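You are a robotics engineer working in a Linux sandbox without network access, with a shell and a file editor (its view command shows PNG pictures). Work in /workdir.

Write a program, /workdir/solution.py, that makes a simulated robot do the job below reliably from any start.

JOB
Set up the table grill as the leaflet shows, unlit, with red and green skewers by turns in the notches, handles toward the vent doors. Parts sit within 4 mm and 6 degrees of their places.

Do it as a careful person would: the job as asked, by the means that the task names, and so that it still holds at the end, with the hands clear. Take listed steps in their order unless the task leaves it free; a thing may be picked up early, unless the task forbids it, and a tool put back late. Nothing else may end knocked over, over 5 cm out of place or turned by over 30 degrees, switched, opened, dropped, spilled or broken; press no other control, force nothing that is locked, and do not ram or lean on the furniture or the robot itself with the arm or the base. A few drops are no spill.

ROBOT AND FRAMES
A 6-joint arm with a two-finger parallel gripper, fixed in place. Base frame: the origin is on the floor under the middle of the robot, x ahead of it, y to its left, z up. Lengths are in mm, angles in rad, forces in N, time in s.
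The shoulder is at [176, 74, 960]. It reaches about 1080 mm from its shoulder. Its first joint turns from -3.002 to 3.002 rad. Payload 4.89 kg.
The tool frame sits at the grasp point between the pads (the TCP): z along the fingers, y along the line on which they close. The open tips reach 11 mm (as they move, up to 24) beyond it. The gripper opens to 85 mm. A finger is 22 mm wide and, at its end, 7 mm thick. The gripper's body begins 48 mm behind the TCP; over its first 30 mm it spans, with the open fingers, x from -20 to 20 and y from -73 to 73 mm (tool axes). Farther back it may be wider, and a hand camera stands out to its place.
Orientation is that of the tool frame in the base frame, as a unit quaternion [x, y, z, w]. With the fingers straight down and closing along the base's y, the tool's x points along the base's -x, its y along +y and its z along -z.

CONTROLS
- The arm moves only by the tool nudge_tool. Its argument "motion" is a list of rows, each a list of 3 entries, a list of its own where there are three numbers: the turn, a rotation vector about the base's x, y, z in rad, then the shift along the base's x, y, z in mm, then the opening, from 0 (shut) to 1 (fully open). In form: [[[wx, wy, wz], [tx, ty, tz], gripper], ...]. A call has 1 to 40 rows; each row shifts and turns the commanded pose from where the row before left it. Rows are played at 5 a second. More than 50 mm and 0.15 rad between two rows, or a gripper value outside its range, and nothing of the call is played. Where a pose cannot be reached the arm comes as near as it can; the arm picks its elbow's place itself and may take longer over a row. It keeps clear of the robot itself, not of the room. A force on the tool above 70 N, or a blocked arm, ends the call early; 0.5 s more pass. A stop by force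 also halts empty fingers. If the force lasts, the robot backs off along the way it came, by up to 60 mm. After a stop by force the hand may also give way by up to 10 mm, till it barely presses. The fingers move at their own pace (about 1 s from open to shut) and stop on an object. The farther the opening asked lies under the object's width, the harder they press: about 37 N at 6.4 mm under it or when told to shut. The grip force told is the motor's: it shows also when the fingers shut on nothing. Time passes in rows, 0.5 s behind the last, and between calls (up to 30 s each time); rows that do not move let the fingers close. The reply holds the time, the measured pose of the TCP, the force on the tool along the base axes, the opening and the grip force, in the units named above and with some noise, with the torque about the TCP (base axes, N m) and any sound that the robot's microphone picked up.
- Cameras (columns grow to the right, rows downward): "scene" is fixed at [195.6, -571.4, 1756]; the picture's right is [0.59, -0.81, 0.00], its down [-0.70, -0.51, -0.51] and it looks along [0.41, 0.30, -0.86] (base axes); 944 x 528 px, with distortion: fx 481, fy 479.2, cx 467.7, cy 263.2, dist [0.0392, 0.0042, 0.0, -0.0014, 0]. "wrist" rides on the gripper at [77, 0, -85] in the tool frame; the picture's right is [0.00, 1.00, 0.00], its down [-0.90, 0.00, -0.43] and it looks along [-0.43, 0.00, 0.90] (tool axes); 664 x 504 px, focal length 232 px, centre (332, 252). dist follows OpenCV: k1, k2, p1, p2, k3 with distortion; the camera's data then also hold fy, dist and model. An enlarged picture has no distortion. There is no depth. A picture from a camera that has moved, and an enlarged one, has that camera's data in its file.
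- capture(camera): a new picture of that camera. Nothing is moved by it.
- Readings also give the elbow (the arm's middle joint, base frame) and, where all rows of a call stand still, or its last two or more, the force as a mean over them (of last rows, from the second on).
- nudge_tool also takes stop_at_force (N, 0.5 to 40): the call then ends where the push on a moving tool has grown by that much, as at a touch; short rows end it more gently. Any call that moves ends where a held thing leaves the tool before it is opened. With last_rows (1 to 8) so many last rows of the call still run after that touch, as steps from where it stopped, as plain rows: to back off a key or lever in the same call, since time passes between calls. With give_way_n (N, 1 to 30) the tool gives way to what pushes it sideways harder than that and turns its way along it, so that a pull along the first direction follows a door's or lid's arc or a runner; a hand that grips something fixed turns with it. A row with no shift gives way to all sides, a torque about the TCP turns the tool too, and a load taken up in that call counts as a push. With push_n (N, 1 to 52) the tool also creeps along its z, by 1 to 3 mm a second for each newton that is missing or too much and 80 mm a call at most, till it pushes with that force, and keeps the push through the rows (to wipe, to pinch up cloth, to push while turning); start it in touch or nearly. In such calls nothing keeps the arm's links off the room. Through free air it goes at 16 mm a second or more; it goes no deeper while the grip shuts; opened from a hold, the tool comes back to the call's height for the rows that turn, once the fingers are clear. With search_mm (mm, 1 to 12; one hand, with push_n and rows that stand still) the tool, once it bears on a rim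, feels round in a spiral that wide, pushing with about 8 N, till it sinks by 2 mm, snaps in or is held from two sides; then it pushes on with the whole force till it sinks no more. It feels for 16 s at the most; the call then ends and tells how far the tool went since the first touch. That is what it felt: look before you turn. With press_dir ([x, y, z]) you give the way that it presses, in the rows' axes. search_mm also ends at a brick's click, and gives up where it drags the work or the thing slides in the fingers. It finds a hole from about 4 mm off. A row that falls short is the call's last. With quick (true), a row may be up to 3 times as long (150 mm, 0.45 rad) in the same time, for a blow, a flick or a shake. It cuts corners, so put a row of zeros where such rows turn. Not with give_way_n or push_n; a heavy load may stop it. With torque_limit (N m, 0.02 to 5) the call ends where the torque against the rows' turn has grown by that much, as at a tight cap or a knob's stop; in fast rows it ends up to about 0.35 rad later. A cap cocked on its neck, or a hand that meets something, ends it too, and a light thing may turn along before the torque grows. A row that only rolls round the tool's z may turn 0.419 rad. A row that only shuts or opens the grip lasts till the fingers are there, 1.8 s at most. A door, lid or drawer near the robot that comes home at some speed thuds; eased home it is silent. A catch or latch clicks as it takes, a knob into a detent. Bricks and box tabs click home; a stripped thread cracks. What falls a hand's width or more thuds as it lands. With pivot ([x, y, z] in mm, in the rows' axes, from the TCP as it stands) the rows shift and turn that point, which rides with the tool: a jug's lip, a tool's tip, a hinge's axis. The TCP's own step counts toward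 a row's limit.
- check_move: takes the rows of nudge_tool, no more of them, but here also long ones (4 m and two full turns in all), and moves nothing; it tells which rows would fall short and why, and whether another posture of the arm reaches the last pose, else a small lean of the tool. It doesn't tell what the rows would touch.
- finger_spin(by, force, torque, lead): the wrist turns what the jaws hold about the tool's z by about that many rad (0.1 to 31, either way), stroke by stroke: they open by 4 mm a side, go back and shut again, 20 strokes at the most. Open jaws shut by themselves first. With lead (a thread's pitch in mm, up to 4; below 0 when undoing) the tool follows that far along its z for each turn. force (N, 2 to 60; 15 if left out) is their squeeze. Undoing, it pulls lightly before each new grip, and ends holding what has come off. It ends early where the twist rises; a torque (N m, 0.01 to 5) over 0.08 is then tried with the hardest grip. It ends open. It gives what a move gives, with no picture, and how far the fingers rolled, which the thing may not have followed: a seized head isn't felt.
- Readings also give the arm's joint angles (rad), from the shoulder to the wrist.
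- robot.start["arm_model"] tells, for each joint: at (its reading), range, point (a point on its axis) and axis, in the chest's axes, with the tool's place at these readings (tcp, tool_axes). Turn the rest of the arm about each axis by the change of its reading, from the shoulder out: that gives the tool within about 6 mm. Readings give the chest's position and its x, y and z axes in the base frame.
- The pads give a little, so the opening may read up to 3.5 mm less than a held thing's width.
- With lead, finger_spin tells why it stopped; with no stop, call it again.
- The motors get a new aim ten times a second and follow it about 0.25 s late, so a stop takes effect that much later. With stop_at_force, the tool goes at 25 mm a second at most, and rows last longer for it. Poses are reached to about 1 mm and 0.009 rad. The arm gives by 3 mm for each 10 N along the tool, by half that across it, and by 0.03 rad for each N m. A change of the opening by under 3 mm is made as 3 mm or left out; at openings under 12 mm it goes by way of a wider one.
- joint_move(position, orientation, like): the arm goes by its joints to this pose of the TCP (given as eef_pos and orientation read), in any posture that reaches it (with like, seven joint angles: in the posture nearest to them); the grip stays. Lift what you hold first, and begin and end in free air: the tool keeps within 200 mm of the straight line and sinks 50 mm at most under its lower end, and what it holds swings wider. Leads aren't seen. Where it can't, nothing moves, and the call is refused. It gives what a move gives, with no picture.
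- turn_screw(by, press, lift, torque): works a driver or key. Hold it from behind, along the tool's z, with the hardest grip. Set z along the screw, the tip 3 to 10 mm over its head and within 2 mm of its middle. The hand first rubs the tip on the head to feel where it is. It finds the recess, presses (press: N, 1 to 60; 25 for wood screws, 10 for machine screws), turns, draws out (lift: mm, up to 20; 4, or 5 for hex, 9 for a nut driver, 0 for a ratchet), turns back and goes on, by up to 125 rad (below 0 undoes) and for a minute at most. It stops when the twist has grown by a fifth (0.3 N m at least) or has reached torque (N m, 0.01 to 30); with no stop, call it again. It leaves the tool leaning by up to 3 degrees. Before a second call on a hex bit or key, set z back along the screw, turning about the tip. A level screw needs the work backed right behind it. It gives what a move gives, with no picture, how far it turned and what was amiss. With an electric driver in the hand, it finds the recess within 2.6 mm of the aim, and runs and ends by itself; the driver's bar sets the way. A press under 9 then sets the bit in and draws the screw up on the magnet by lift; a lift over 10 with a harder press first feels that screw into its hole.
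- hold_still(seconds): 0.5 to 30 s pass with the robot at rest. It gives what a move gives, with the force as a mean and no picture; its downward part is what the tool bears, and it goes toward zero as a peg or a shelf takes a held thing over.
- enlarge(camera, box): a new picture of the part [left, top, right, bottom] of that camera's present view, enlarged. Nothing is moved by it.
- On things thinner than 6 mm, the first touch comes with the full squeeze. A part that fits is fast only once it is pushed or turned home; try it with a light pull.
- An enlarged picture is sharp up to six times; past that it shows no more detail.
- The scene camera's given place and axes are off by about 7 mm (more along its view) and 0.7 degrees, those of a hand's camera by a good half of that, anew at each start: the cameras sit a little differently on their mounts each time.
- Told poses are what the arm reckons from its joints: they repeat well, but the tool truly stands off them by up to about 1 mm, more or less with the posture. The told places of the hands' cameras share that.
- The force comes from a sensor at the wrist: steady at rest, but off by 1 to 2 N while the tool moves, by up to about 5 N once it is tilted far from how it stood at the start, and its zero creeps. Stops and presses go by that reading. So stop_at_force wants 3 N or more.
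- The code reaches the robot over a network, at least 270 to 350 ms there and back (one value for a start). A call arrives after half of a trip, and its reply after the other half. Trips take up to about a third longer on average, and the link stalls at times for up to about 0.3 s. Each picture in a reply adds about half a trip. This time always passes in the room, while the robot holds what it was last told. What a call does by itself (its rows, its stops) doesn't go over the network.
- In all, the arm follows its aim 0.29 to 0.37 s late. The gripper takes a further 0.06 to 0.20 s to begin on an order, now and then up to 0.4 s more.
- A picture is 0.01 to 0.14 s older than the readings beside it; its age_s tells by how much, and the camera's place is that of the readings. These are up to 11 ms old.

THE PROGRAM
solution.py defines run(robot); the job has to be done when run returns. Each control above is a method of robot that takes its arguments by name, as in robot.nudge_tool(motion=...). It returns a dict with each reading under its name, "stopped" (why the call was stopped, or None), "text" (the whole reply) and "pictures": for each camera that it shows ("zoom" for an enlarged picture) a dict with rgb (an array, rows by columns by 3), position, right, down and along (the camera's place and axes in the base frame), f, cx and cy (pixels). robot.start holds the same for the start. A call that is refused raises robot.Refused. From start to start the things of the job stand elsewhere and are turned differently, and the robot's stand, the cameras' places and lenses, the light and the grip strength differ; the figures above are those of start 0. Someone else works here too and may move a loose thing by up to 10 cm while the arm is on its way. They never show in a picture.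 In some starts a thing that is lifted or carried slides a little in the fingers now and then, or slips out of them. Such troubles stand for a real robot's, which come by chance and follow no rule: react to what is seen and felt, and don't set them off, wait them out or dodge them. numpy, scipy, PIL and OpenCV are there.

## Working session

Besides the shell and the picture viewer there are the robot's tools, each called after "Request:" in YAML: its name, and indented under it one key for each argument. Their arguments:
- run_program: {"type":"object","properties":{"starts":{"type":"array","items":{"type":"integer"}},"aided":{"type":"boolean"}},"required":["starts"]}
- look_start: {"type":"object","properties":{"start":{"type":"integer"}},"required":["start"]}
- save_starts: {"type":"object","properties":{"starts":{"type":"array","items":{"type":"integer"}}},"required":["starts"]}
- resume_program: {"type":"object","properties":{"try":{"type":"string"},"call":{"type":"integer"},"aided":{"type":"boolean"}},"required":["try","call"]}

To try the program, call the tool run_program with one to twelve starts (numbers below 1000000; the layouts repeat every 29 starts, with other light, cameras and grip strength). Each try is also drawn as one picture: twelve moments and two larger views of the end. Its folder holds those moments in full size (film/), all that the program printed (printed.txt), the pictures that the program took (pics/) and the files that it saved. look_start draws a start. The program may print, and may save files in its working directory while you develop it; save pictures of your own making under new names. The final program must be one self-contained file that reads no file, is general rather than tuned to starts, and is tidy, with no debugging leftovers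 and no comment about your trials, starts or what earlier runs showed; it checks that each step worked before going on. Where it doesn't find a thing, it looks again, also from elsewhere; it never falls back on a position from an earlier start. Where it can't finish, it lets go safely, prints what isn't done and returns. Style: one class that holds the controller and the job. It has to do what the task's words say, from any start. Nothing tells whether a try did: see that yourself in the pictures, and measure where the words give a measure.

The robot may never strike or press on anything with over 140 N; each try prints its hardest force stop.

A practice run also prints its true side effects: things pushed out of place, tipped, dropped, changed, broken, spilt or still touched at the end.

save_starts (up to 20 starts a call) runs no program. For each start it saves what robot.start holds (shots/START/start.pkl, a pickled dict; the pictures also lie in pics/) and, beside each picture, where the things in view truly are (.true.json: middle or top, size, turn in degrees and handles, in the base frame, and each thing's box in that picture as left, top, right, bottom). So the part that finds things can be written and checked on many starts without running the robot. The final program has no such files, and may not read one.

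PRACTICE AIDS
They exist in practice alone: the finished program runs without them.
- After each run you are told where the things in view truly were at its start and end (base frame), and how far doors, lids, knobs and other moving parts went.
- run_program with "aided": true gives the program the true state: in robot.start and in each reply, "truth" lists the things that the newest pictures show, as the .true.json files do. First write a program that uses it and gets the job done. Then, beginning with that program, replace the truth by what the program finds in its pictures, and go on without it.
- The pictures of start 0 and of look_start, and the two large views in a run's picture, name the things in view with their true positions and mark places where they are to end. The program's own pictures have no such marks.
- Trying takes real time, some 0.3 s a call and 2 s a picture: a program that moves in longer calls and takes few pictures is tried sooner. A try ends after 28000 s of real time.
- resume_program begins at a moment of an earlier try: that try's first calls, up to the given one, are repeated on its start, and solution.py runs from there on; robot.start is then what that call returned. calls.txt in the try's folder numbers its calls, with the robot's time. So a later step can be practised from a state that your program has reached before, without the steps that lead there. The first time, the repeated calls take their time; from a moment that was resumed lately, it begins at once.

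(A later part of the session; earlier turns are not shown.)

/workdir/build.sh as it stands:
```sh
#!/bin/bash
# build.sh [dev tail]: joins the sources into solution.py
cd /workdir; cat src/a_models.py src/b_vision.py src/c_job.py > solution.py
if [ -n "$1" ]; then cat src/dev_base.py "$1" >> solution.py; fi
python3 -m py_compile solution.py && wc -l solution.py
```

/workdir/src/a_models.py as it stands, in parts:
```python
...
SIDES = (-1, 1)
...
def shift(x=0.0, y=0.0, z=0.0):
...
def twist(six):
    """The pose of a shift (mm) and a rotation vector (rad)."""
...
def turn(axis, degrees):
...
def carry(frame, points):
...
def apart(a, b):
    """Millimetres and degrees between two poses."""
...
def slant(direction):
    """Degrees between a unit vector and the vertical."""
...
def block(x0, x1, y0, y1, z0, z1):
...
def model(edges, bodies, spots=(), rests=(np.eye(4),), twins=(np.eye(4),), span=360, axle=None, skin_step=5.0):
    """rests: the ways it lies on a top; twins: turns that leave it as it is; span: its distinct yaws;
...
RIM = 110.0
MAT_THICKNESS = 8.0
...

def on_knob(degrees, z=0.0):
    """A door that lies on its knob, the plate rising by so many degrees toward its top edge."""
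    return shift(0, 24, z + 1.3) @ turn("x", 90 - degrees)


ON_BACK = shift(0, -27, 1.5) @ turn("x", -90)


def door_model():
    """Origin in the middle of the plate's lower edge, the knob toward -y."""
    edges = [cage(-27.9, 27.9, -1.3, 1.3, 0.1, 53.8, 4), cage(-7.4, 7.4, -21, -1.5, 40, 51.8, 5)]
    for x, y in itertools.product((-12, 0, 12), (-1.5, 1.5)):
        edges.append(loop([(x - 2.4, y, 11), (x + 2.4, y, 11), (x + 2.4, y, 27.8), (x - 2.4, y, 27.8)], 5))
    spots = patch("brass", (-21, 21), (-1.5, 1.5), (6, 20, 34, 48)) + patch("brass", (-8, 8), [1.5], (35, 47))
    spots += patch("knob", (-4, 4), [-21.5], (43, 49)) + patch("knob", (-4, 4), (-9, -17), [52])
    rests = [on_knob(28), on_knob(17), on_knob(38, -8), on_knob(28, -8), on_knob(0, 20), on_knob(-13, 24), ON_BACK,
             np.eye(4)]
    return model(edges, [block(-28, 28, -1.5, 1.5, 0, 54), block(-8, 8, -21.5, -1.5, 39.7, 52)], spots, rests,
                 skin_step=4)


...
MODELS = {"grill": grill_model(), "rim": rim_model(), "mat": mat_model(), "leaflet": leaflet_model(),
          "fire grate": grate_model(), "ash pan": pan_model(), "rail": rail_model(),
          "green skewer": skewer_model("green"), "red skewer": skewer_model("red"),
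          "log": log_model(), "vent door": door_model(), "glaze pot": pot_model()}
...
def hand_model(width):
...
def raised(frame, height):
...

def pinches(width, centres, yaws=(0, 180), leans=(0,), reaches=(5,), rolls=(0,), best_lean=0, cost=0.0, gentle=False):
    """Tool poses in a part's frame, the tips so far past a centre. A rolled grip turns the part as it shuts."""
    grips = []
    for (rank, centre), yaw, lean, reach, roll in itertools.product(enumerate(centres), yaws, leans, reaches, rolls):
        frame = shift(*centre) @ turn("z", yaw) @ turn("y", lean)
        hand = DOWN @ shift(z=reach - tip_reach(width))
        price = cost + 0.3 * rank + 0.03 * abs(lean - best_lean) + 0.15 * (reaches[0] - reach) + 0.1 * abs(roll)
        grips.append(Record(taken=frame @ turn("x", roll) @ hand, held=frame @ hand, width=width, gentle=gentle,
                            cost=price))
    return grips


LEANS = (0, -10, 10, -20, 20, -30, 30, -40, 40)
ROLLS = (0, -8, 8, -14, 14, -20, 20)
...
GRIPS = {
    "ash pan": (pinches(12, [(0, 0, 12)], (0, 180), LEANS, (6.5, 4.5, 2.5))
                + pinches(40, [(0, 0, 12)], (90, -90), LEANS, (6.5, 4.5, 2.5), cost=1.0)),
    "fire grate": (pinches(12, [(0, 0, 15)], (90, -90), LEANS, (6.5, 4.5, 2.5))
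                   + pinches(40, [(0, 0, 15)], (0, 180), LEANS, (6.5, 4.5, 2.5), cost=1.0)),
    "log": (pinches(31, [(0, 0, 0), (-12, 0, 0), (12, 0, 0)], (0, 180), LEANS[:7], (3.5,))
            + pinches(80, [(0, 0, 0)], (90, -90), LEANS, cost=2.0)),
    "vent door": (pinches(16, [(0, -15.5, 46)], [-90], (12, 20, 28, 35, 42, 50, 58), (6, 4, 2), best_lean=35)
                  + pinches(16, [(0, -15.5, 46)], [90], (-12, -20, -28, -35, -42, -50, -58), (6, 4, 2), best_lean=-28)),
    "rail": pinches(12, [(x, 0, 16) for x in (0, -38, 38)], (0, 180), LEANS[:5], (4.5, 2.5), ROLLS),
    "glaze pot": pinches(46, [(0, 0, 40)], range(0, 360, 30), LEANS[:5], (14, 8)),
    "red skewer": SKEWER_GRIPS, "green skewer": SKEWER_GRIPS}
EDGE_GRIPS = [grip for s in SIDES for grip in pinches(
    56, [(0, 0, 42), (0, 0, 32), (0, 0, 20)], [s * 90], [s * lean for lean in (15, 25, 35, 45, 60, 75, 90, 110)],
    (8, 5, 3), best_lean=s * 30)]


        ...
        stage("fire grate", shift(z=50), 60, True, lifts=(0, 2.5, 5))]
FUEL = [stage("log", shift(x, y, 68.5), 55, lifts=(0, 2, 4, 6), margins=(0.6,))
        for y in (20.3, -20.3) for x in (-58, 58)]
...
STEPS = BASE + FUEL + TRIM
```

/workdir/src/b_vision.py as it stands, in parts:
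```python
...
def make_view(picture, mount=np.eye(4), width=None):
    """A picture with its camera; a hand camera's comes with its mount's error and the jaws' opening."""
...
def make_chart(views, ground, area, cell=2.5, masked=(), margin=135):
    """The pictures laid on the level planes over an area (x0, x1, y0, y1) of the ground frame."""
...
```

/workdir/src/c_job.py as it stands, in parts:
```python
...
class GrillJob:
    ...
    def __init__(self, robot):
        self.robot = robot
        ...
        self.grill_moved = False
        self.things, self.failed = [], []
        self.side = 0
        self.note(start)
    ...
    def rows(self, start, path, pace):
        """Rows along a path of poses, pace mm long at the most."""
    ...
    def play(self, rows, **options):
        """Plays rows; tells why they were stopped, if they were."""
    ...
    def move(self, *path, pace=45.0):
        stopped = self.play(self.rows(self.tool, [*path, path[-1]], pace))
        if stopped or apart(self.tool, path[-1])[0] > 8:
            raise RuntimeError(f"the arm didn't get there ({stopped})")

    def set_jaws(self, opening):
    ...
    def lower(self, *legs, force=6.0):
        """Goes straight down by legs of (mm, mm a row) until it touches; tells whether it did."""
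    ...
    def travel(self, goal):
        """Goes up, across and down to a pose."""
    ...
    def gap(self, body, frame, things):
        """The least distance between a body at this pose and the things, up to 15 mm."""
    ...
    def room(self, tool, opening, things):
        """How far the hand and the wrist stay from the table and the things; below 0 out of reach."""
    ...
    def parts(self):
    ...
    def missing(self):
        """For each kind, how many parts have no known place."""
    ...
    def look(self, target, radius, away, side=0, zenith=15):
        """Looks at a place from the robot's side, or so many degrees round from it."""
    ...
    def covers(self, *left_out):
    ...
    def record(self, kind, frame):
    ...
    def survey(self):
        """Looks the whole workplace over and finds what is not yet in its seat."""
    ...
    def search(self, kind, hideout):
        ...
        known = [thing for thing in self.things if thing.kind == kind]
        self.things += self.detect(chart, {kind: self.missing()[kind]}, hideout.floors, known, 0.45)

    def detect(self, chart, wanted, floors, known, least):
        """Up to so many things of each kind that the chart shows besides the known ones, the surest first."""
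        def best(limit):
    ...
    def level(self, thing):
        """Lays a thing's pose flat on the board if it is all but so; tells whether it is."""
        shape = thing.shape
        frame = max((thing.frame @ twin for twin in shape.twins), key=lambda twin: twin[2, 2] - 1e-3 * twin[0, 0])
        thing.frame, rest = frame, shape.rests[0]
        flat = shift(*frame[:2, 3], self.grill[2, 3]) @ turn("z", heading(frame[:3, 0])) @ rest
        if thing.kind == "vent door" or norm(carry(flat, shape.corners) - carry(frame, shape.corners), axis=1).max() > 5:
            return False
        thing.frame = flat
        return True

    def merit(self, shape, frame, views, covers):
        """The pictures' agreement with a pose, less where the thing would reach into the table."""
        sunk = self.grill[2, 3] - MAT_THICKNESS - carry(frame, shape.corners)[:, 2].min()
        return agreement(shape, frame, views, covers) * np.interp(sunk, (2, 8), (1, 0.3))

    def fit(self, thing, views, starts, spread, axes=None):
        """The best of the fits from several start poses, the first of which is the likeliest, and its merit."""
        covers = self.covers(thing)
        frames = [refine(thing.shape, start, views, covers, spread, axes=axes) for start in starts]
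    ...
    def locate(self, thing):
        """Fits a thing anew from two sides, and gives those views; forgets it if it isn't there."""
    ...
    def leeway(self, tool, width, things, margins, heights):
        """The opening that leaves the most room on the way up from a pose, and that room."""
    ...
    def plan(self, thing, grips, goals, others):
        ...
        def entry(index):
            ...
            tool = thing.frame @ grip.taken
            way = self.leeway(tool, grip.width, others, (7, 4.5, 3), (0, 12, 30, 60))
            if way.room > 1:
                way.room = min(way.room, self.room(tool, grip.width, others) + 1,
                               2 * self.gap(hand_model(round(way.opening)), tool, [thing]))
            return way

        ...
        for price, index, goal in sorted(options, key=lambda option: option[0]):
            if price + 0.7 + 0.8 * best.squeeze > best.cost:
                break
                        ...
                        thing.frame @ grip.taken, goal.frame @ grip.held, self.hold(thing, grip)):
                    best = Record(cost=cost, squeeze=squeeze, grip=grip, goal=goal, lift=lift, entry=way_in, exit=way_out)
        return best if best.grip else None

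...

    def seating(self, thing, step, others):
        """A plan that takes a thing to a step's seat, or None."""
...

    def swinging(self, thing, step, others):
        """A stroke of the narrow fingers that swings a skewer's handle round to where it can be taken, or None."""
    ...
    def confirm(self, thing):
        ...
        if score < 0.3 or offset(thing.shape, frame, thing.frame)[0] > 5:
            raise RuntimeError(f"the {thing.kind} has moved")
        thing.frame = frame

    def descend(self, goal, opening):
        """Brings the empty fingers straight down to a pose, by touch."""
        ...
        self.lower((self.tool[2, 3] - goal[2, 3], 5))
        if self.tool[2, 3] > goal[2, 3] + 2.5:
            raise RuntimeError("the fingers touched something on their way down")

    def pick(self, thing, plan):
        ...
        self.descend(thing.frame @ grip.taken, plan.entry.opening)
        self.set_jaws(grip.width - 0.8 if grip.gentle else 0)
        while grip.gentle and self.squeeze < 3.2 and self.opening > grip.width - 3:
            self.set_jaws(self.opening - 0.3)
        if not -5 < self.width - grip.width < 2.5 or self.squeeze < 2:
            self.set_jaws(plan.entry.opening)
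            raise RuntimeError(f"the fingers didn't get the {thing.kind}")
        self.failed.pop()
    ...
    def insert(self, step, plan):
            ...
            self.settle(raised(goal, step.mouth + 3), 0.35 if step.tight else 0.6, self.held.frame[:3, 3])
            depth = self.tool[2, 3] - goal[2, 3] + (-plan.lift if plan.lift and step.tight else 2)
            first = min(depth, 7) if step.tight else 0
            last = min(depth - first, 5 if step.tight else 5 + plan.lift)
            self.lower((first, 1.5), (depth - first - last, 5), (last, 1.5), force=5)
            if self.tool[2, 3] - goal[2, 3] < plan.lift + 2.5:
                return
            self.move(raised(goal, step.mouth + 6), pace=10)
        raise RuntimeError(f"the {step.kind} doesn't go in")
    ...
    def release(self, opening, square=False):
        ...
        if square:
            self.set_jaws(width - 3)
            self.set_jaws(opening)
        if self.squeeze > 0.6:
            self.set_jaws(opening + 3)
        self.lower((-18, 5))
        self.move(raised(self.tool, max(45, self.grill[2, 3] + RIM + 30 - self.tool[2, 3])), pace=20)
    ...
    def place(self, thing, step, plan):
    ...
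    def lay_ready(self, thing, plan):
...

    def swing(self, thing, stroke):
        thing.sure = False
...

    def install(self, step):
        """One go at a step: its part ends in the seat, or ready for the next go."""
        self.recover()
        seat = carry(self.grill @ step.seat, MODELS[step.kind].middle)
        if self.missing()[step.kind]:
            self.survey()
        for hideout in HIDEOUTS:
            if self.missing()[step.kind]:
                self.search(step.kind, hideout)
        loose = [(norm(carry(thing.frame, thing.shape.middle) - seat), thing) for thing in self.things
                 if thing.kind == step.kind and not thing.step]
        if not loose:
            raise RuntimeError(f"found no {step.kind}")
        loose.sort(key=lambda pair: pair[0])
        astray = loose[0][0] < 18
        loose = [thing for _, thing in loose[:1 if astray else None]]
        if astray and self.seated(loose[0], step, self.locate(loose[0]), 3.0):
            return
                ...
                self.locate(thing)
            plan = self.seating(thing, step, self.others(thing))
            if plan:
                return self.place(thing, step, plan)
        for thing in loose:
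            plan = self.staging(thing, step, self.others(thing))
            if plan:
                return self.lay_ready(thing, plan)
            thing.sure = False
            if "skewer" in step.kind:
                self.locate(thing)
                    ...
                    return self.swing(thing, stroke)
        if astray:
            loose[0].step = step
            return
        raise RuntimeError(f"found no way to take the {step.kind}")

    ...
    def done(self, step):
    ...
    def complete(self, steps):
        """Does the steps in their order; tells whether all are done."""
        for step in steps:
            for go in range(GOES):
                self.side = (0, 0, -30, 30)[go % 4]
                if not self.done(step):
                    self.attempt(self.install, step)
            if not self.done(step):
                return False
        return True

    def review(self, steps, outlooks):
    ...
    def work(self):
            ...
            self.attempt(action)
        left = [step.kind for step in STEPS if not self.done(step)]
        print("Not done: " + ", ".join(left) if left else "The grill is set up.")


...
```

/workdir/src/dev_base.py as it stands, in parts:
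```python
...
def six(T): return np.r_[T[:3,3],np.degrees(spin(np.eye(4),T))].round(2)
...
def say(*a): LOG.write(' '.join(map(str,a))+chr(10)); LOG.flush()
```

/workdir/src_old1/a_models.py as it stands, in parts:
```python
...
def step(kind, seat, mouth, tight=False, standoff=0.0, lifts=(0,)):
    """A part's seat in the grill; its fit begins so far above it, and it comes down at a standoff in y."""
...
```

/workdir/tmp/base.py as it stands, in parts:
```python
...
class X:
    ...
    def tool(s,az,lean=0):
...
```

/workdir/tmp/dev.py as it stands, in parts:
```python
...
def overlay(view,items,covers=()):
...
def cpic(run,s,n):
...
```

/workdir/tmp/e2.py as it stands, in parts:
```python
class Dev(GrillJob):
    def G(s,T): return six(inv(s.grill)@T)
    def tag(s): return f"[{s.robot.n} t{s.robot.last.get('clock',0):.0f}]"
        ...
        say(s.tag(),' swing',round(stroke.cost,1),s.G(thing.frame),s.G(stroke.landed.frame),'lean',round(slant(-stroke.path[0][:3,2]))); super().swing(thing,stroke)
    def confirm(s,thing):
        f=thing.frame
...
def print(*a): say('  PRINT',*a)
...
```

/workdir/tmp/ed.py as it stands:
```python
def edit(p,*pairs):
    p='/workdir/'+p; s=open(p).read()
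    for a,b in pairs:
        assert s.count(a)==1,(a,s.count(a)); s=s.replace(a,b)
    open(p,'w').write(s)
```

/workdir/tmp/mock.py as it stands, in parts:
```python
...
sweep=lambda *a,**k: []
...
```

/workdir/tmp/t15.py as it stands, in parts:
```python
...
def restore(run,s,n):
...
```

```bash
cd /workdir && cp -r src src_r018 && cat > tmp/p1.py <<'E'
exec(open('tmp/ed.py').read())
edit('src/a_models.py',
('''def on_knob(degrees, z=0.0):
    """A door that lies on its knob, the plate rising by so many degrees toward its top edge."""
    return shift(0, 24, z + 1.3) @ turn("x", 90 - degrees)


ON_BACK = shift(0, -27, 1.5) @ turn("x", -90)
''','''def grounded(bodies, frame):
    """The pose in which some bodies, turned like this, rest on the origin."""
    corners = carry(frame, np.vstack(bodies))
    return shift(*-(corners.min(0) + corners.max(0))[:2] / 2, -corners[:, 2].min()) @ frame


DOOR = [block(-28, 28, -1.5, 1.5, 0, 54), block(-8, 8, -21.5, -1.5, 39.7, 52)]
ON_KNOB, ON_BACK = (grounded(DOOR, turn("x", degrees)) for degrees in (62, -90))
'''),
('''    rests = [on_knob(28), on_knob(17), on_knob(38, -8), on_knob(28, -8), on_knob(0, 20), on_knob(-13, 24), ON_BACK,
             np.eye(4)]
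    return model(edges, [block(-28, 28, -1.5, 1.5, 0, 54), block(-8, 8, -21.5, -1.5, 39.7, 52)], spots, rests,
                 skin_step=4)
''','''    leaning = [turn("x", degrees) for degrees in (52, 73, 90, 103, -68)]
    leaning += [turn("y", side * degrees) @ turn("x", 90) for side in SIDES for degrees in (30, 48)]
    return model(edges, DOOR, spots, [ON_KNOB, ON_BACK, np.eye(4), *(grounded(DOOR, lean) for lean in leaning)],
                 skin_step=4)
'''),
('''def pinches(width, centres, yaws=(0, 180), leans=(0,), reaches=(5,), rolls=(0,), best_lean=0, cost=0.0, gentle=False):
''','''def pinches(width, centres, yaws=(0, 180), leans=(0,), reaches=(5,), rolls=(0,), best_lean=0, cost=0.0, gentle=False,
            axes=np.eye(4)):
'''),
('''        frame = shift(*centre) @ turn("z", yaw) @ turn("y", lean)
''','''        frame = axes @ shift(*centre) @ turn("z", yaw) @ turn("y", lean)
'''),
('''LEANS = (0, -10''','''def knob_grips(leans):
    return [grip for s in SIDES for grip in pinches(16, [(0, -15.5, 46)], [s * 90], [-s * lean for lean in leans],
                                                    (6, 4, 2), best_lean=-s * 32)]


def edge_grips(width, axes):
    """Grips across a door's plate, from its back; the nearer to square, the deeper they must be."""
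    return [grip for s, (leans, reaches) in itertools.product(SIDES, (((15, 25, 35, 45), (8, 5.5, 3)),
                                                                      ((60, 75, 90, 110), (8, 5.5))))
            for grip in pinches(width, [(0, 0, 42), (0, 0, 32), (0, 0, 20)], [s * 90], [s * lean for lean in leans],
                                reaches, best_lean=s * 30, axes=axes)]


LEANS = (0, -10'''),
('''    "vent door": (pinches(16, [(0, -15.5, 46)], [-90], (12, 20, 28, 35, 42, 50, 58), (6, 4, 2), best_lean=35)
                  + pinches(16, [(0, -15.5, 46)], [90], (-12, -20, -28, -35, -42, -50, -58), (6, 4, 2), best_lean=-28)),
''','''    "vent door": knob_grips((12, 20, 28, 35, 42, 50, 58)),
'''),
('''EDGE_GRIPS = [grip for s in SIDES for grip in pinches(
    56, [(0, 0, 42), (0, 0, 32), (0, 0, 20)], [s * 90], [s * lean for lean in (15, 25, 35, 45, 60, 75, 90, 110)],
    (8, 5, 3), best_lean=s * 30)]
''','''SQUARE_KNOB_GRIPS = knob_grips((75, 90))
QUARTERS = [shift(z=27) @ turn("y", degrees) @ shift(z=-27) for degrees in (0, 90, 180, 270)]
EDGE_GRIPS = [edge_grips(width, axes) for width, axes in zip((56, 54, 56, 54), QUARTERS)]
LOG_NIPS = pinches(24, [(0, 0, 0)], reaches=(-6,))
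'''),
('''55, lifts=(0, 2, 4, 6), margins=(0.6,))''','''55, lifts=(6,), margins=(0.6,))'''),
)
edit('src/c_job.py',
('''        stopped = self.play(self.rows(self.tool, [*path, path[-1]], pace))
        if stopped or''','''        stopped = self.play(self.rows(self.tool, [*path, path[-1]], pace))
        if not stopped and apart(self.tool, path[-1])[0] > 3:
            stopped = self.play(self.rows(self.tool, [path[-1]] * 2, pace))
        if stopped or'''),
('''        self.things += self.detect(chart, {kind: self.missing()[kind]}, hideout.floors, known, 0.45)
''','''        for thing in self.detect(chart, {kind: self.missing()[kind]}, hideout.floors, known, 0.45):
            x, _, z = carry(inv(self.grill) @ thing.frame, thing.shape.corners).T
            if z.min() < 25 or np.abs(x).min() < 125:
                self.things.append(thing)
'''),
('''        shape = thing.shape
        middle = carry(thing.frame, shape.middle)
        views = [self.look(middle, shape.radius + 45, 150 + shape.radius, self.side + side, 25) for side in (-45, 45)]
        self.things = self.others(thing)
        x, y, _ = carry(inv(self.grill), middle)
        chart = make_chart(views, self.grill, (x - 40, x + 40, y - 40, y + 40), 2.0)
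        floors = {0, -MAT_THICKNESS, max(0, round(carry(inv(self.grill) @ thing.frame, shape.corners)[:, 2].min()))}
        starts = [thing.frame] + [guess.frame for guess in sweep(shape, chart, 2, floors, 8, self.parts())]
        thing.frame, thing.score = self.fit(thing, views, starts, (4, 4, 4, 8, 8, 6))
        if thing.score < 0.36:
            raise RuntimeError(f"the {thing.kind} isn't where it was")
        self.things.append(thing)
        self.level(thing)
''','''        shape = thing.shape
        for _ in range(3):
            middle = carry(thing.frame, shape.middle)
            views = [self.look(middle, shape.radius + 45, 150 + shape.radius, self.side + side, 25) for side in (-45, 45)]
            self.things = self.others(thing)
            x, y, _ = carry(inv(self.grill), middle)
            chart = make_chart(views, self.grill, (x - 110, x + 110, y - 110, y + 110), 2.0)
            floors = {0, -MAT_THICKNESS, max(0, round(carry(inv(self.grill) @ thing.frame, shape.corners)[:, 2].min()))}
            starts = [thing.frame] + [guess.frame for guess in sweep(shape, chart, 3, floors, 10, self.parts())]
            thing.frame, thing.score = self.fit(thing, views, starts, (4, 4, 4, 8, 8, 6))
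            if thing.score < 0.36:
                raise RuntimeError(f"the {thing.kind} isn't where it was")
            self.things.append(thing)
            if norm(carry(thing.frame, shape.middle) - middle) < 20:
                break
        self.level(thing)
'''),
('''            way = self.leeway(tool, grip.width, others, (7, 4.5, 3), (0, 12, 30, 60))
            if way.room > 1:
                way.room = min(way.room, self.room(tool, grip.width, others) + 1,
                               2 * self.gap(hand_model(round(way.opening)), tool, [thing]))
''','''            way = self.leeway(tool, grip.width, others, (10, 7, 4.5, 3), (0, 12, 30, 60))
            if way.room > 1:
                hand = hand_model(round(way.opening))
                way.room = min(way.room, self.room(tool, grip.width, others) + 1,
                               *(1.6 * self.gap(hand, raised(tool, height), [thing]) for height in (0, 10, 20, 35)))
'''),
('''            if price + 0.7 + 0.8 * best.squeeze''','''            if price + 0.6 + 0.8 * best.squeeze'''),
('''        self.things, self.failed = [], []
''','''        self.things, self.failed, self.doubts = [], [], []
'''),
)
s=open('src/c_job.py').read()
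a=s.index('    def seating(self'); b=s.index('    def swinging(self')
s=s[:a]+'''    def seating(self, thing, step, others, grips=None):
        """A plan that takes a thing to a step's seat, or None. With grips of its own it stays on the ground."""
        goals = [Record(frame=self.grill @ step.seat @ twin, rise=step.mouth + 30, lifts=(0,) if grips else step.lifts,
                        margins=(3, 2) if grips else step.margins, cost=0.0, usable=lambda: True)
                 for twin in thing.shape.twins if twin[2, 2] > 0.99]
        if grips:
            return self.plan(thing, grips, [min(goals, key=lambda goal: apart(goal.frame, thing.frame)[1])], others)
        others = [other for other in others if not (other.step and other.kind == step.kind == "log")]
        return self.plan(thing, GRIPS[thing.kind], goals, others)

    def staging(self, thing, step, others):
        """Plans that lay a thing on a free place from which it can be taken better; a door is turned on its back."""
        shape, grips, around = thing.shape, GRIPS[thing.kind], range(0, 360, 30)
        standing = [other for other in others if other.kind != "mat"]
        spots = [self.grill @ shift(x, y) for x in (-340, -240, 240, 340) for y in (-120, -25, 70)]
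        spots = [spot for spot in spots if self.gap(MODELS["glaze pot"], spot, standing) > 14]

        def offer(spots, yaws, rest, releases, checked=True):
            """Goals for each place: releases are (pose at which it is let go, cost)."""
            goals = []
            for spot in (spot @ turn("z", yaw) for spot in spots for yaw in yaws):
                landed = self.record(thing.kind, spot @ rest)
                if self.gap(shape, raised(landed.frame, 12), others) > 10:
                    usable = functools.cache(functools.partial(self.seating, landed, step, others))
                    goals += [Record(frame=spot @ release, landed=landed.frame, rise=60, lifts=(0,), margins=(5, 3, 2),
                                     cost=cost, usable=usable if checked else lambda: True) for release, cost in releases]
            return goals

        if thing.kind != "vent door":
            goals = offer(spots, around, shape.rests[0], [(shape.rests[0], 0.5)])
            if thing.kind in ("ash pan", "fire grate"):
                goals += offer([raised(self.grill, RIM)], (90, -90), np.eye(4), [(np.eye(4), 0)])
            return [self.plan(thing, grips, goals, others)]
        plans = []
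        leaning = [(shift(0, -27, 0.8) @ turn("x", -lean), (50 - lean) / 15) for lean in (50, 40, 32, 25)]
        for axes, across in zip(QUARTERS, EDGE_GRIPS):
            level, _, rising = (thing.frame @ axes)[2, :3]
            if abs(level) < 0.62 and rising > -0.4:
                releases = [(release @ inv(axes), cost) for release, cost in [*leaning, (ON_BACK, 2)]]
                goals = offer(spots, around, ON_BACK @ inv(axes), releases)
                goals += offer(spots, (-30, 0, 30), ON_KNOB, [(ON_KNOB, 12)], checked=False)
                plans.append(self.plan(thing, across, goals, others))
        goals = offer(spots, around, ON_BACK, [*leaning, (ON_BACK, 0)])
        return [*plans, self.plan(thing, grips + SQUARE_KNOB_GRIPS, goals, others)]

'''+s[b:]
open('src/c_job.py','w').write(s)
edit('src/c_job.py',
('''                    best = Record(cost=cost, squeeze=squeeze, grip=grip, goal=goal, lift=lift, entry=way_in, exit=way_out)
''','''                    best = Record(cost=cost, squeeze=squeeze, thing=thing, grip=grip, goal=goal, lift=lift,
                                  entry=way_in, exit=way_out)
'''),
('''            raise RuntimeError(f"the {thing.kind} has moved")
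        thing.frame = frame
''','''            raise RuntimeError(f"the {thing.kind} has moved")
        if thing.kind != "vent door":
            thing.frame = frame
'''),
('''        if self.tool[2, 3] > goal[2, 3] + 2.5:
            raise RuntimeError("the fingers''','''        if self.tool[2, 3] > goal[2, 3] + 2.5 or self.squeeze > 1.2:
            raise RuntimeError("the fingers'''),
('''        self.set_jaws(grip.width - 0.8 if grip.gentle else 0)
''','''        self.set_jaws(grip.width - (0.8 if grip.gentle else 4))
'''),
('''            self.set_jaws(self.opening - 0.3)
        if not''','''            self.set_jaws(self.opening - 0.3)
        if not grip.gentle and self.squeeze > 3:
            self.set_jaws(0)
        if not'''),
('''            depth = self.tool[2, 3] - goal[2, 3] + (-plan.lift if plan.lift and step.tight else 2)
            first = min(depth, 7) if step.tight else 0
            last = min(depth - first, 5 if step.tight else 5 + plan.lift)
            self.lower((first, 1.5), (depth - first - last, 5), (last, 1.5), force=5)
            if self.tool[2, 3] - goal[2, 3] < plan.lift + 2.5:
                return
''','''            end = goal[2, 3] + (plan.lift or -2)
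            depth = self.tool[2, 3] - end
            first = min(depth, 7) if step.tight else 0
            last = min(depth - first, 5)
            self.lower((first, 1.5), (depth - first - last, 5), (last, 1.5), force=5)
            if step.tight and plan.lift + 2.5 <= self.tool[2, 3] - goal[2, 3] < step.mouth - 3:
                self.lower((self.tool[2, 3] - end, 1.5), force=13)
            if self.tool[2, 3] - goal[2, 3] < plan.lift + 2.5:
                return
'''),
('''            self.set_jaws(width - 3)
            self.set_jaws(opening)
        if self.squeeze > 0.6:
            self.set_jaws(opening + 3)
''','''            self.set_jaws(width - 8)
            self.set_jaws(opening)
        self.retreat()

    def retreat(self):
        """Takes the opened fingers up and away."""
        if self.squeeze > 0.6:
            self.set_jaws(self.opening + 3)
'''),
('''    def swing(self, thing, stroke):''','''    def slide(self, thing, plan):
        """Nips a thing that lies near its seat and slides it there."""
        thing.sure = False
        self.travel(raised(thing.frame @ plan.grip.taken, 65))
        self.descend(thing.frame @ plan.grip.taken, plan.entry.opening)
        self.set_jaws(plan.grip.width - 4)
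        self.play(self.rows(self.tool, [plan.goal.frame @ plan.grip.held] * 2, 1.5), stop_at_force=18)
        self.set_jaws(plan.exit.opening)
        self.retreat()
        thing.frame = plan.goal.frame

    def swing(self, thing, stroke):'''),
('''            plan = self.seating(thing, step, self.others(thing))
            if plan:
                return self.place(thing, step, plan)
        for thing in loose:
            plan = self.staging(thing, step, self.others(thing))
            if plan:
                return self.lay_ready(thing, plan)
            thing.sure = False
''','''            plan = astray and step.kind == "log" and self.seating(thing, step, self.others(thing), LOG_NIPS)
            if plan:
                return self.slide(thing, plan)
            plan = self.seating(thing, step, self.others(thing))
            if plan:
                return self.place(thing, step, plan)
        plans = [plan for thing in loose for plan in self.staging(thing, step, self.others(thing)) if plan]
        if plans:
            plan = min(plans, key=lambda plan: plan.cost)
            return self.lay_ready(plan.thing, plan)
        for thing in loose:
            thing.sure = False
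'''),
('''        if astray:
            loose[0].step = step
            return
        raise RuntimeError(f"found no way''','''        raise RuntimeError(f"found no way'''),
('''        seat = carry(self.grill @ step.seat, MODELS[step.kind].middle)
        if self.missing()[step.kind]:
            self.survey()
''','''        if self.missing()[step.kind]:
            self.survey()
'''),
('''        loose = [(norm(carry(thing.frame, thing.shape.middle) - seat), thing) for thing in self.things
                 if thing.kind == step.kind and not thing.step]
        if not loose:
            raise RuntimeError(f"found no {step.kind}")
        loose.sort(key=lambda pair: pair[0])
        astray = loose[0][0] < 18
        loose = [thing for _, thing in loose[:1 if astray else None]]
        if astray and''','''        astray = self.candidates(step, 18)
        loose = astray[:1] or self.candidates(step)
        if not loose:
            raise RuntimeError(f"found no {step.kind}")
        if astray and'''),
('''    def install(self, step):''','''    def candidates(self, step, within=np.inf):
        """The loose parts for a step that are so near to its seat, the nearest first."""
        def away(thing):
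            return norm(carry(thing.frame, thing.shape.middle) - carry(self.grill @ step.seat, thing.shape.middle))
        return sorted((thing for thing in self.things
                       if thing.kind == step.kind and not thing.step and away(thing) < within), key=away)

    def install(self, step):'''),
('''        """Does the steps in their order; tells whether all are done."""
''','''        """Does the steps in their order; tells whether all are done. A part that stays a little off is noted."""
'''),
('''            if not self.done(step):
                return False
''','''            if not self.done(step):
                if self.held or not self.candidates(step, 6):
                    return False
                self.candidates(step)[0].step = step
                self.doubts.append(step)
'''),
('''        left = [step.kind for step in STEPS if not self.done(step)]
        print("Not done: " + ", ".join(left) if left else "The grill is set up.")
''','''        left = [step.kind for step in STEPS if not self.done(step) or any(step is doubt for doubt in self.doubts)]
        print("Not in place: " + ", ".join(left) if left else "The grill is set up.")
'''),
)
E
python3 tmp/p1.py && python3 --version && ./build.sh tmp/e2.py && OMP_NUM_THREADS=1 python3 tmp/mock.py 16 0 4 7 18
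```

```text
Python 3.13.15
1631 solution.py
0 done 17 sim 797 cpu 19
4 done 17 sim 758 cpu 19
7 done 17 sim 854 cpu 23
18 done 17 sim 824 cpu 20
```

```bash
cd /workdir/tmp && cat > t24.py <<'E'
exec(open('t15.py').read().split("if __name__")[0])
sh=MODELS['vent door']; ims=[]
for s,snap,ns,f6 in ((8,199,(202,204),[-391.75,-208.58,-3.37,44.18,52.13,111.06]),(9,201,(204,206),[-352.12,-188.7,0.58,37.18,62.24,108.1])):
    j=restore(18,s,snap); F=j.grill@twist(np.r_[f6[:3],np.radians(f6[3:])])
    th=min((t for t in j.things if t.kind=='vent door'),key=lambda t:apart(t.frame,F)[0]); th.frame=F
    views=[make_view(cpic(18,s,n),j.mount,85) for n in ns]; it=itertools.cycle(views); j.look=lambda *a: next(it)
    t=time.time()
    try: j.locate(th)
    except RuntimeError as e: print(e); j.things.append(th)
    f=th.frame; print(s,round(th.score,2),six(inv(j.grill)@f),'tilt',slant(f[:3,1]),'xtilt',90-slant(f[:3,0]),'t',time.time()-t)
    t=time.time(); ps=j.staging(th,STEPS[6],j.others(th)); print([p and (round(p.cost,1),p.grip.width,round(p.entry.room,1)) for p in ps],time.time()-t)
    ims+=[cv2.resize(overlay(v,[(sh,f)],j.covers(th)),None,fx=.5,fy=.5,interpolation=cv2.INTER_AREA) for v in views]
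cv2.imwrite('m.png',np.hstack(ims))
E
OMP_NUM_THREADS=1 python3 t24.py
```

```text
8 0.72 [-389.25 -194.55   18.37  112.78   46.82  121.87] tilt 62.16814362533575 xtilt 62.167781076189755 t 5.820571660995483
[(np.float64(2.9), 54, np.float64(7.9)), None] 2.122655153274536
9 0.83 [-346.96 -196.26   13.68   90.62   64.74  131.67] tilt 50.224028037447795 xtilt 48.55837495599507 t 2.927532196044922
[(np.float64(3.3), 54, np.float64(4.3)), None] 1.4345052242279053
```

View /workdir/tmp/m.png

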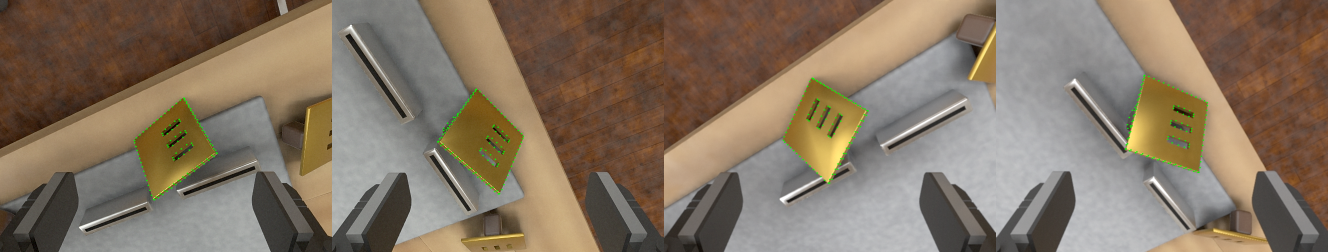

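```bash
cd /workdir && python3 - <<'E'
exec(open('tmp/ed.py').read())
edit('tmp/e2.py',
('''    def confirm(s,thing):''','''    def slide(s,thing,p):
        say(s.tag(),f" slide c{p.cost:.1f} in {p.entry.room:.1f}@{p.entry.opening:.0f} out {p.exit.room:.1f}@{p.exit.opening:.0f}",s.G(thing.frame)); super().slide(thing,p)
    def insert(s,step,p):
        k=next(i for i,q in enumerate(STEPS) if q is step)
        if k in SKEW: p.goal.frame=s.grill@shift(*SKEW.pop(k))@inv(s.grill)@p.goal.frame; say('   SKEWED',k)
        super().insert(step,p)
    def confirm(s,thing):'''),
('''class Dev(GrillJob):''','''SKEW={}
class Dev(GrillJob):'''))
E
(cat tmp/e2.py; cat <<'E'
import os
print(os.getcwd())
GX=None
_fg=Dev.find_grill
def fg(s):
    _fg(s); c=carry(s.grill,(0,25,0))[:2]
    if norm(c-(615,-374))<6: SKEW.update({2:(0,4.5,0),5:(-6,0,0)})
    if norm(c-(758,125))<6: SKEW.update({3:(5,3.5,0),4:(3,-4,0)})
Dev.find_grill=fg
E
) > tmp/e3.py; ./build.sh tmp/e3.py
```

```text
1647 solution.py
```

Request:
run_program:
  starts: [2,6,8,10,12,16,17]
  aided: true

```text
start 2: the program ran to its end; ended at 1334 s after 599 calls; force stops 0; side effects: none; picture: runs/019_start2/film.png
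truly, at the start (base frame, mm): table grill middle [615.0, -374.0, 803.0], turned -135.0 degrees; ash pan middle [935.0, -67.0, 759.0], turned 16.0 degrees; fire grate middle [785.0, -205.0, 759.0], turned -45.0 degrees; glaze pot middle [610.0, -97.0, 774.0], turned -66.0 degrees; charcoal log middle [361.0, -403.0, 761.0], turned -164.0 degrees; charcoal log middle [315.0, -448.0, 761.0], turned -164.0 degrees; charcoal log middle [270.0, -494.0, 761.0], turned -164.0 degrees; charcoal log middle [225.0, -539.0, 761.0], turned -164.0 degrees; vent door middle [796.0, 82.0, 746.0], turned 60.0 degrees; vent door middle [696.0, -38.0, 775.0], turned -135.0 degrees; notched rail middle [479.0, -238.0, 759.0], turned -135.0 degrees; notched rail middle [507.0, -266.0, 759.0], turned -135.0 degrees; tuna skewer middle [528.0, -540.0, 758.0], turned -136.0 degrees; leek skewer middle [398.0, -609.0, 758.0], turned -135.0 degrees; tuna skewer middle [466.0, -541.0, 758.0], turned -135.0 degrees; leek skewer middle [364.0, -643.0, 758.0], turned -135.0 degrees
truly, at the end (base frame, mm): table grill middle [615.0, -374.0, 803.0], turned -135.0 degrees; ash pan middle [599.0, -358.0, 787.0], turned 45.0 degrees; fire grate middle [598.0, -357.0, 809.0], turned -135.0 degrees; glaze pot middle [674.0, -433.0, 840.0], turned -85.0 degrees; charcoal log middle [657.0, -334.0, 816.0], turned 141.0 degrees; charcoal log middle [571.0, -412.0, 816.0], turned 141.0 degrees; charcoal log middle [625.0, -301.0, 816.0], turned 141.0 degrees; charcoal log middle [541.0, -384.0, 816.0], turned 141.0 degrees; vent door middle [491.0, -336.0, 800.0], turned -135.0 degrees; vent door middle [575.0, -251.0, 801.0], turned -135.0 degrees; notched rail middle [565.0, -324.0, 859.0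], turned -135.0 degrees; notched rail middle [630.0, -390.0, 859.0], turned -135.0 degrees; tuna skewer middle [542.0, -382.0, 864.0], turned -135.0 degrees; leek skewer middle [622.0, -301.0, 864.0], turned -135.0 degrees; tuna skewer middle [649.0, -274.0, 864.0], turned -135.0 degrees; leek skewer middle [569.0, -355.0, 864.0], turned -135.0 degrees

start 6: the program ran to its end; ended at 527 s after 221 calls; force stops 0; side effects: none; picture: runs/019_start6/film.png
truly, at the start (base frame, mm): table grill middle [758.0, 125.0, 803.0], turned -92.0 degrees; ash pan middle [823.0, 545.0, 759.0], turned -172.0 degrees; fire grate middle [764.0, 383.0, 759.0], turned 175.0 degrees; glaze pot middle [567.0, 325.0, 774.0], turned -92.0 degrees; charcoal log middle [591.0, -70.0, 761.0], turned -129.0 degrees; charcoal log middle [589.0, -134.0, 761.0], turned -129.0 degrees; charcoal log middle [587.0, -198.0, 761.0], turned -129.0 degrees; charcoal log middle [585.0, -262.0, 761.0], turned -129.0 degrees; vent door middle [606.0, 563.0, 757.0], turned 164.0 degrees; vent door middle [582.0, 381.0, 753.0], turned 177.0 degrees; notched rail middle [550.0, 94.0, 759.0], turned 92.0 degrees; notched rail middle [605.0, 130.0, 759.0], turned -92.0 degrees; tuna skewer middle [764.0, -51.0, 758.0], turned -92.0 degrees; leek skewer middle [759.0, -195.0, 758.0], turned -92.0 degrees; tuna skewer middle [762.0, -99.0, 758.0], turned -92.0 degrees; leek skewer middle [758.0, -242.0, 758.0], turned -92.0 degrees
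truly, at the end (base frame, mm): table grill middle [758.0, 125.0, 803.0], turned -92.0 degrees; ash pan middle [733.0, 126.0, 787.0], turned -92.0 degrees; fire grate middle [733.0, 126.0, 809.0], turned 88.0 degrees; glaze pot middle [567.0, 325.0, 774.0], turned -92.0 degrees; charcoal log middle [755.0, 183.0, 816.0], turned -149.0 degrees; charcoal log middle [752.0, 65.0, 816.0], turned -149.0 degrees; charcoal log middle [710.0, 180.0, 816.0], turned -149.0 degrees; charcoal log middle [585.0, -262.0, 761.0], turned 170.0 degrees; vent door middle [606.0, 564.0, 757.0], turned 163.0 degrees; vent door middle [582.0, 380.0, 753.0], turned 177.0 degrees; notched rail middle [550.0, 94.0, 759.0], turned 92.0 degrees; notched rail middle [605.0, 130.0, 759.0], turned -92.0 degrees; leek skewer middle [759.0, -195.0, 758.0], turned -92.0 degrees; tuna skewer middle [762.0, -99.0, 758.0], turned -92.0 degrees; leek skewer middle [758.0, -242.0, 758.0], turned -92.0 degrees; tuna skewer middle [761.0, -147.0, 758.0], turned -92.0 degrees

start 8: the program ran to its end; ended at 1155 s after 536 calls; force stops 0; side effects: none; picture: runs/019_start8/film.png
truly, at the start (base frame, mm): table grill middle [410.0, 650.0, 803.0], turned -45.0 degrees; ash pan middle [147.0, 982.0, 759.0], turned 59.0 degrees; fire grate middle [240.0, 820.0, 759.0], turned 45.0 degrees; glaze pot middle [147.0, 642.0, 774.0], turned -54.0 degrees; charcoal log middle [438.0, 396.0, 761.0], turned -94.0 degrees; charcoal log middle [484.0, 351.0, 761.0], turned -94.0 degrees; charcoal log middle [529.0, 306.0, 761.0], turned -94.0 degrees; charcoal log middle [574.0, 260.0, 761.0], turned -94.0 degrees; vent door middle [-40.0, 866.0, 745.0], turned 27.0 degrees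; vent door middle [-5.0, 754.0, 751.0], turned 73.0 degrees; notched rail middle [273.0, 514.0, 759.0], turned -45.0 degrees; notched rail middle [302.0, 542.0, 759.0], turned -45.0 degrees; tuna skewer middle [542.0, 535.0, 758.0], turned -45.0 degrees; leek skewer middle [644.0, 434.0, 758.0], turned -45.0 degrees; tuna skewer middle [576.0, 501.0, 758.0], turned -45.0 degrees; leek skewer middle [678.0, 400.0, 758.0], turned -45.0 degrees
truly, at the end (base frame, mm): table grill middle [410.0, 650.0, 803.0], turned -45.0 degrees; ash pan middle [392.0, 633.0, 787.0], turned -45.0 degrees; fire grate middle [393.0, 633.0, 809.0], turned -45.0 degrees; glaze pot middle [468.0, 710.0, 840.0], turned -78.0 degrees; charcoal log middle [366.0, 688.0, 816.0], turned -137.0 degrees; charcoal log middle [448.0, 606.0, 816.0], turned -137.0 degrees; charcoal log middle [337.0, 660.0, 816.0], turned -137.0 degrees; charcoal log middle [419.0, 577.0, 816.0], turned -137.0 degrees; vent door middle [286.0, 611.0, 800.0], turned -45.0 degrees; vent door middle [371.0, 526.0, 801.0], turned -45.0 degrees; notched rail middle [360.0, 600.0, 859.0], turned -45.0 degrees; notched rail middle [425.0, 665.0, 859.0], turned -45.0 degrees; tuna skewer middle [418.0, 578.0, 864.0], turned -45.0 degrees; leek skewer middle [337.0, 658.0, 864.0], turned -45.0 degrees; tuna skewer middle [310.0, 685.0, 864.0], turned -45.0 degrees; leek skewer middle [391.0, 604.0, 864.0], turned -45.0 degrees

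start 10: the program ran to its end; ended at 1011 s after 484 calls; force stops 0; side effects: none; picture: runs/019_start10/film.png
truly, at the start (base frame, mm): table grill middle [544.0, -304.0, 803.0], turned -135.0 degrees; ash pan middle [854.0, -65.0, 759.0], turned 151.0 degrees; fire grate middle [714.0, -134.0, 759.0], turned -45.0 degrees; glaze pot middle [573.0, -42.0, 774.0], turned -135.0 degrees; charcoal log middle [290.0, -332.0, 761.0], turned 175.0 degrees; charcoal log middle [245.0, -378.0, 761.0], turned 175.0 degrees; charcoal log middle [199.0, -423.0, 761.0], turned 175.0 degrees; charcoal log middle [154.0, -468.0, 761.0], turned 175.0 degrees; vent door middle [748.0, 110.0, 753.0], turned 157.0 degrees; vent door middle [626.0, 32.0, 775.0], turned -135.0 degrees; notched rail middle [408.0, -168.0, 759.0], turned -135.0 degrees; notched rail middle [436.0, -196.0, 759.0], turned -135.0 degrees; tuna skewer middle [429.0, -436.0, 758.0], turned -135.0 degrees; leek skewer middle [327.0, -538.0, 758.0], turned -135.0 degrees; tuna skewer middle [395.0, -470.0, 758.0], turned -135.0 degrees; leek skewer middle [293.0, -572.0, 758.0], turned -135.0 degrees
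truly, at the end (base frame, mm): table grill middle [544.0, -304.0, 803.0], turned -135.0 degrees; ash pan middle [528.0, -287.0, 787.0], turned 45.0 degrees; fire grate middle [527.0, -287.0, 809.0], turned -135.0 degrees; glaze pot middle [603.0, -363.0, 840.0], turned -153.0 degrees; charcoal log middle [583.0, -260.0, 816.0], turned 119.0 degrees; charcoal log middle [500.0, -342.0, 816.0], turned 119.0 degrees; charcoal log middle [553.0, -232.0, 816.0], turned 119.0 degrees; charcoal log middle [471.0, -313.0, 816.0], turned 119.0 degrees; vent door middle [420.0, -265.0, 800.0], turned -135.0 degrees; vent door middle [505.0, -180.0, 800.0], turned -135.0 degrees; notched rail middle [493.0, -254.0, 859.0], turned -135.0 degrees; notched rail middle [559.0, -320.0, 859.0], turned -135.0 degrees; tuna skewer middle [471.0, -312.0, 864.0], turned -135.0 degrees; leek skewer middle [551.0, -231.0, 864.0], turned -135.0 degrees; tuna skewer middle [578.0, -204.0, 864.0], turned -135.0 degrees; leek skewer middle [497.0, -285.0, 864.0], turned -135.0 degrees

start 12: the program ran to its end; ended at 1009 s after 481 calls; force stops 0; side effects: none; picture: runs/019_start12/film.png
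truly, at the start (base frame, mm): table grill middle [579.0, -410.0, 803.0], turned -135.0 degrees; ash pan middle [845.0, -145.0, 759.0], turned -45.0 degrees; fire grate middle [801.0, -296.0, 759.0], turned -36.0 degrees; glaze pot middle [574.0, -164.0, 774.0], turned -41.0 degrees; charcoal log middle [325.0, -438.0, 761.0], turned 154.0 degrees; charcoal log middle [280.0, -484.0, 761.0], turned 154.0 degrees; charcoal log middle [235.0, -529.0, 761.0], turned 154.0 degrees; charcoal log middle [190.0, -574.0, 761.0], turned 154.0 degrees; vent door middle [844.0, 7.0, 745.0], turned 162.0 degrees; vent door middle [629.0, -58.0, 747.0], turned -74.0 degrees; notched rail middle [443.0, -274.0, 759.0], turned -135.0 degrees; notched rail middle [472.0, -302.0, 759.0], turned -135.0 degrees; tuna skewer middle [464.0, -542.0, 758.0], turned -135.0 degrees; leek skewer middle [363.0, -644.0, 758.0], turned -135.0 degrees; tuna skewer middle [431.0, -576.0, 758.0], turned -135.0 degrees; leek skewer middle [329.0, -678.0, 758.0], turned -135.0 degrees
truly, at the end (base frame, mm): table grill middle [580.0, -410.0, 803.0], turned -135.0 degrees; ash pan middle [562.0, -393.0, 787.0], turned -135.0 degrees; fire grate middle [562.0, -392.0, 809.0], turned -135.0 degrees; glaze pot middle [639.0, -468.0, 840.0], turned -53.0 degrees; charcoal log middle [618.0, -365.0, 816.0], turned 164.0 degrees; charcoal log middle [534.0, -448.0, 816.0], turned 164.0 degrees; charcoal log middle [589.0, -336.0, 816.0], turned 164.0 degrees; charcoal log middle [507.0, -419.0, 816.0], turned 164.0 degrees; vent door middle [541.0, -286.0, 800.0], turned -135.0 degrees; vent door middle [456.0, -371.0, 800.0], turned -135.0 degrees; notched rail middle [529.0, -359.0, 859.0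], turned -135.0 degrees; notched rail middle [595.0, -425.0, 859.0], turned -135.0 degrees; tuna skewer middle [507.0, -418.0, 864.0], turned -135.0 degrees; leek skewer middle [587.0, -337.0, 864.0], turned -135.0 degrees; tuna skewer middle [614.0, -310.0, 864.0], turned -135.0 degrees; leek skewer middle [533.0, -391.0, 864.0], turned -135.0 degrees

start 16: the program ran to its end; ended at 973 s after 486 calls; force stops 0; side effects: none; picture: runs/019_start16/film.png
truly, at the start (base frame, mm): table grill middle [687.0, -374.0, 803.0], turned -134.0 degrees; ash pan middle [1023.0, -96.0, 759.0], turned -94.0 degrees; fire grate middle [855.0, -202.0, 759.0], turned -44.0 degrees; glaze pot middle [687.0, -83.0, 774.0], turned 31.0 degrees; charcoal log middle [433.0, -406.0, 761.0], turned -174.0 degrees; charcoal log middle [388.0, -451.0, 761.0], turned -174.0 degrees; charcoal log middle [344.0, -497.0, 761.0], turned -174.0 degrees; charcoal log middle [299.0, -543.0, 761.0], turned -174.0 degrees; vent door middle [834.0, 84.0, 750.0], turned 42.0 degrees; vent door middle [764.0, -37.0, 775.0], turned -134.0 degrees; notched rail middle [521.0, -258.0, 759.0], turned 46.0 degrees; notched rail middle [558.0, -302.0, 759.0], turned -128.0 degrees; tuna skewer middle [603.0, -550.0, 758.0], turned -132.0 degrees; leek skewer middle [473.0, -611.0, 758.0], turned -134.0 degrees; tuna skewer middle [540.0, -542.0, 758.0], turned -134.0 degrees; leek skewer middle [440.0, -645.0, 758.0], turned -134.0 degrees
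truly, at the end (base frame, mm): table grill middle [687.0, -374.0, 803.0], turned -134.0 degrees; ash pan middle [669.0, -357.0, 787.0], turned -134.0 degrees; fire grate middle [670.0, -357.0, 809.0], turned -134.0 degrees; glaze pot middle [747.0, -433.0, 840.0], turned 18.0 degrees; charcoal log middle [724.0, -329.0, 816.0], turned 136.0 degrees; charcoal log middle [643.0, -412.0, 816.0], turned 136.0 degrees; charcoal log middle [695.0, -301.0, 816.0], turned 136.0 degrees; charcoal log middle [614.0, -384.0, 816.0], turned 136.0 degrees; vent door middle [563.0, -337.0, 800.0], turned -134.0 degrees; vent door middle [647.0, -250.0, 800.0], turned -134.0 degrees; notched rail middle [636.0, -324.0, 859.0], turned -135.0 degrees; notched rail middle [703.0, -389.0, 859.0], turned -134.0 degrees; tuna skewer middle [615.0, -383.0, 864.0], turned -134.0 degrees; leek skewer middle [694.0, -300.0, 864.0], turned -134.0 degrees; tuna skewer middle [720.0, -273.0, 864.0], turned -134.0 degrees; leek skewer middle [642.0, -355.0, 864.0], turned -134.0 degrees

start 17: the program ran to its end; ended at 1167 s after 534 calls; force stops 0; side effects: none; picture: runs/019_start17/film.png
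truly, at the start (base frame, mm): table grill middle [675.0, -398.0, 803.0], turned -138.0 degrees; ash pan middle [1010.0, -219.0, 759.0], turned 133.0 degrees; fire grate middle [854.0, -238.0, 759.0], turned -48.0 degrees; glaze pot middle [704.0, -162.0, 774.0], turned 117.0 degrees; charcoal log middle [420.0, -413.0, 761.0], turned 166.0 degrees; charcoal log middle [372.0, -455.0, 761.0], turned 166.0 degrees; charcoal log middle [324.0, -498.0, 761.0], turned 166.0 degrees; charcoal log middle [277.0, -541.0, 761.0], turned 166.0 degrees; vent door middle [797.0, 9.0, 750.0], turned -3.0 degrees; vent door middle [750.0, -70.0, 755.0], turned 112.0 degrees; notched rail middle [547.0, -254.0, 759.0], turned -138.0 degrees; notched rail middle [573.0, -284.0, 759.0], turned -138.0 degrees; tuna skewer middle [553.0, -524.0, 758.0], turned -138.0 degrees; leek skewer middle [482.0, -659.0, 758.0], turned -129.0 degrees; tuna skewer middle [517.0, -556.0, 758.0], turned -138.0 degrees; leek skewer middle [410.0, -652.0, 758.0], turned -138.0 degrees
truly, at the end (base frame, mm): table grill middle [675.0, -398.0, 803.0], turned -138.0 degrees; ash pan middle [659.0, -379.0, 787.0], turned 42.0 degrees; fire grate middle [658.0, -379.0, 809.0], turned -138.0 degrees; glaze pot middle [731.0, -460.0, 840.0], turned 103.0 degrees; charcoal log middle [717.0, -355.0, 816.0], turned 134.0 degrees; charcoal log middle [629.0, -433.0, 816.0], turned 134.0 degrees; charcoal log middle [689.0, -325.0, 816.0], turned 134.0 degrees; charcoal log middle [602.0, -403.0, 816.0], turned 134.0 degrees; vent door middle [643.0, -272.0, 800.0], turned -138.0 degrees; vent door middle [554.0, -352.0, 800.0], turned -138.0 degrees; notched rail middle [628.0, -345.0, 859.0],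 turned -138.0 degrees; notched rail middle [690.0, -414.0, 859.0], turned -138.0 degrees; tuna skewer middle [602.0, -402.0, 864.0], turned -138.0 degrees; leek skewer middle [687.0, -326.0, 864.0], turned -138.0 degrees; tuna skewer middle [715.0, -300.0, 864.0], turned -138.0 degrees; leek skewer middle [630.0, -376.0, 864.0], turned -138.0 degrees
```

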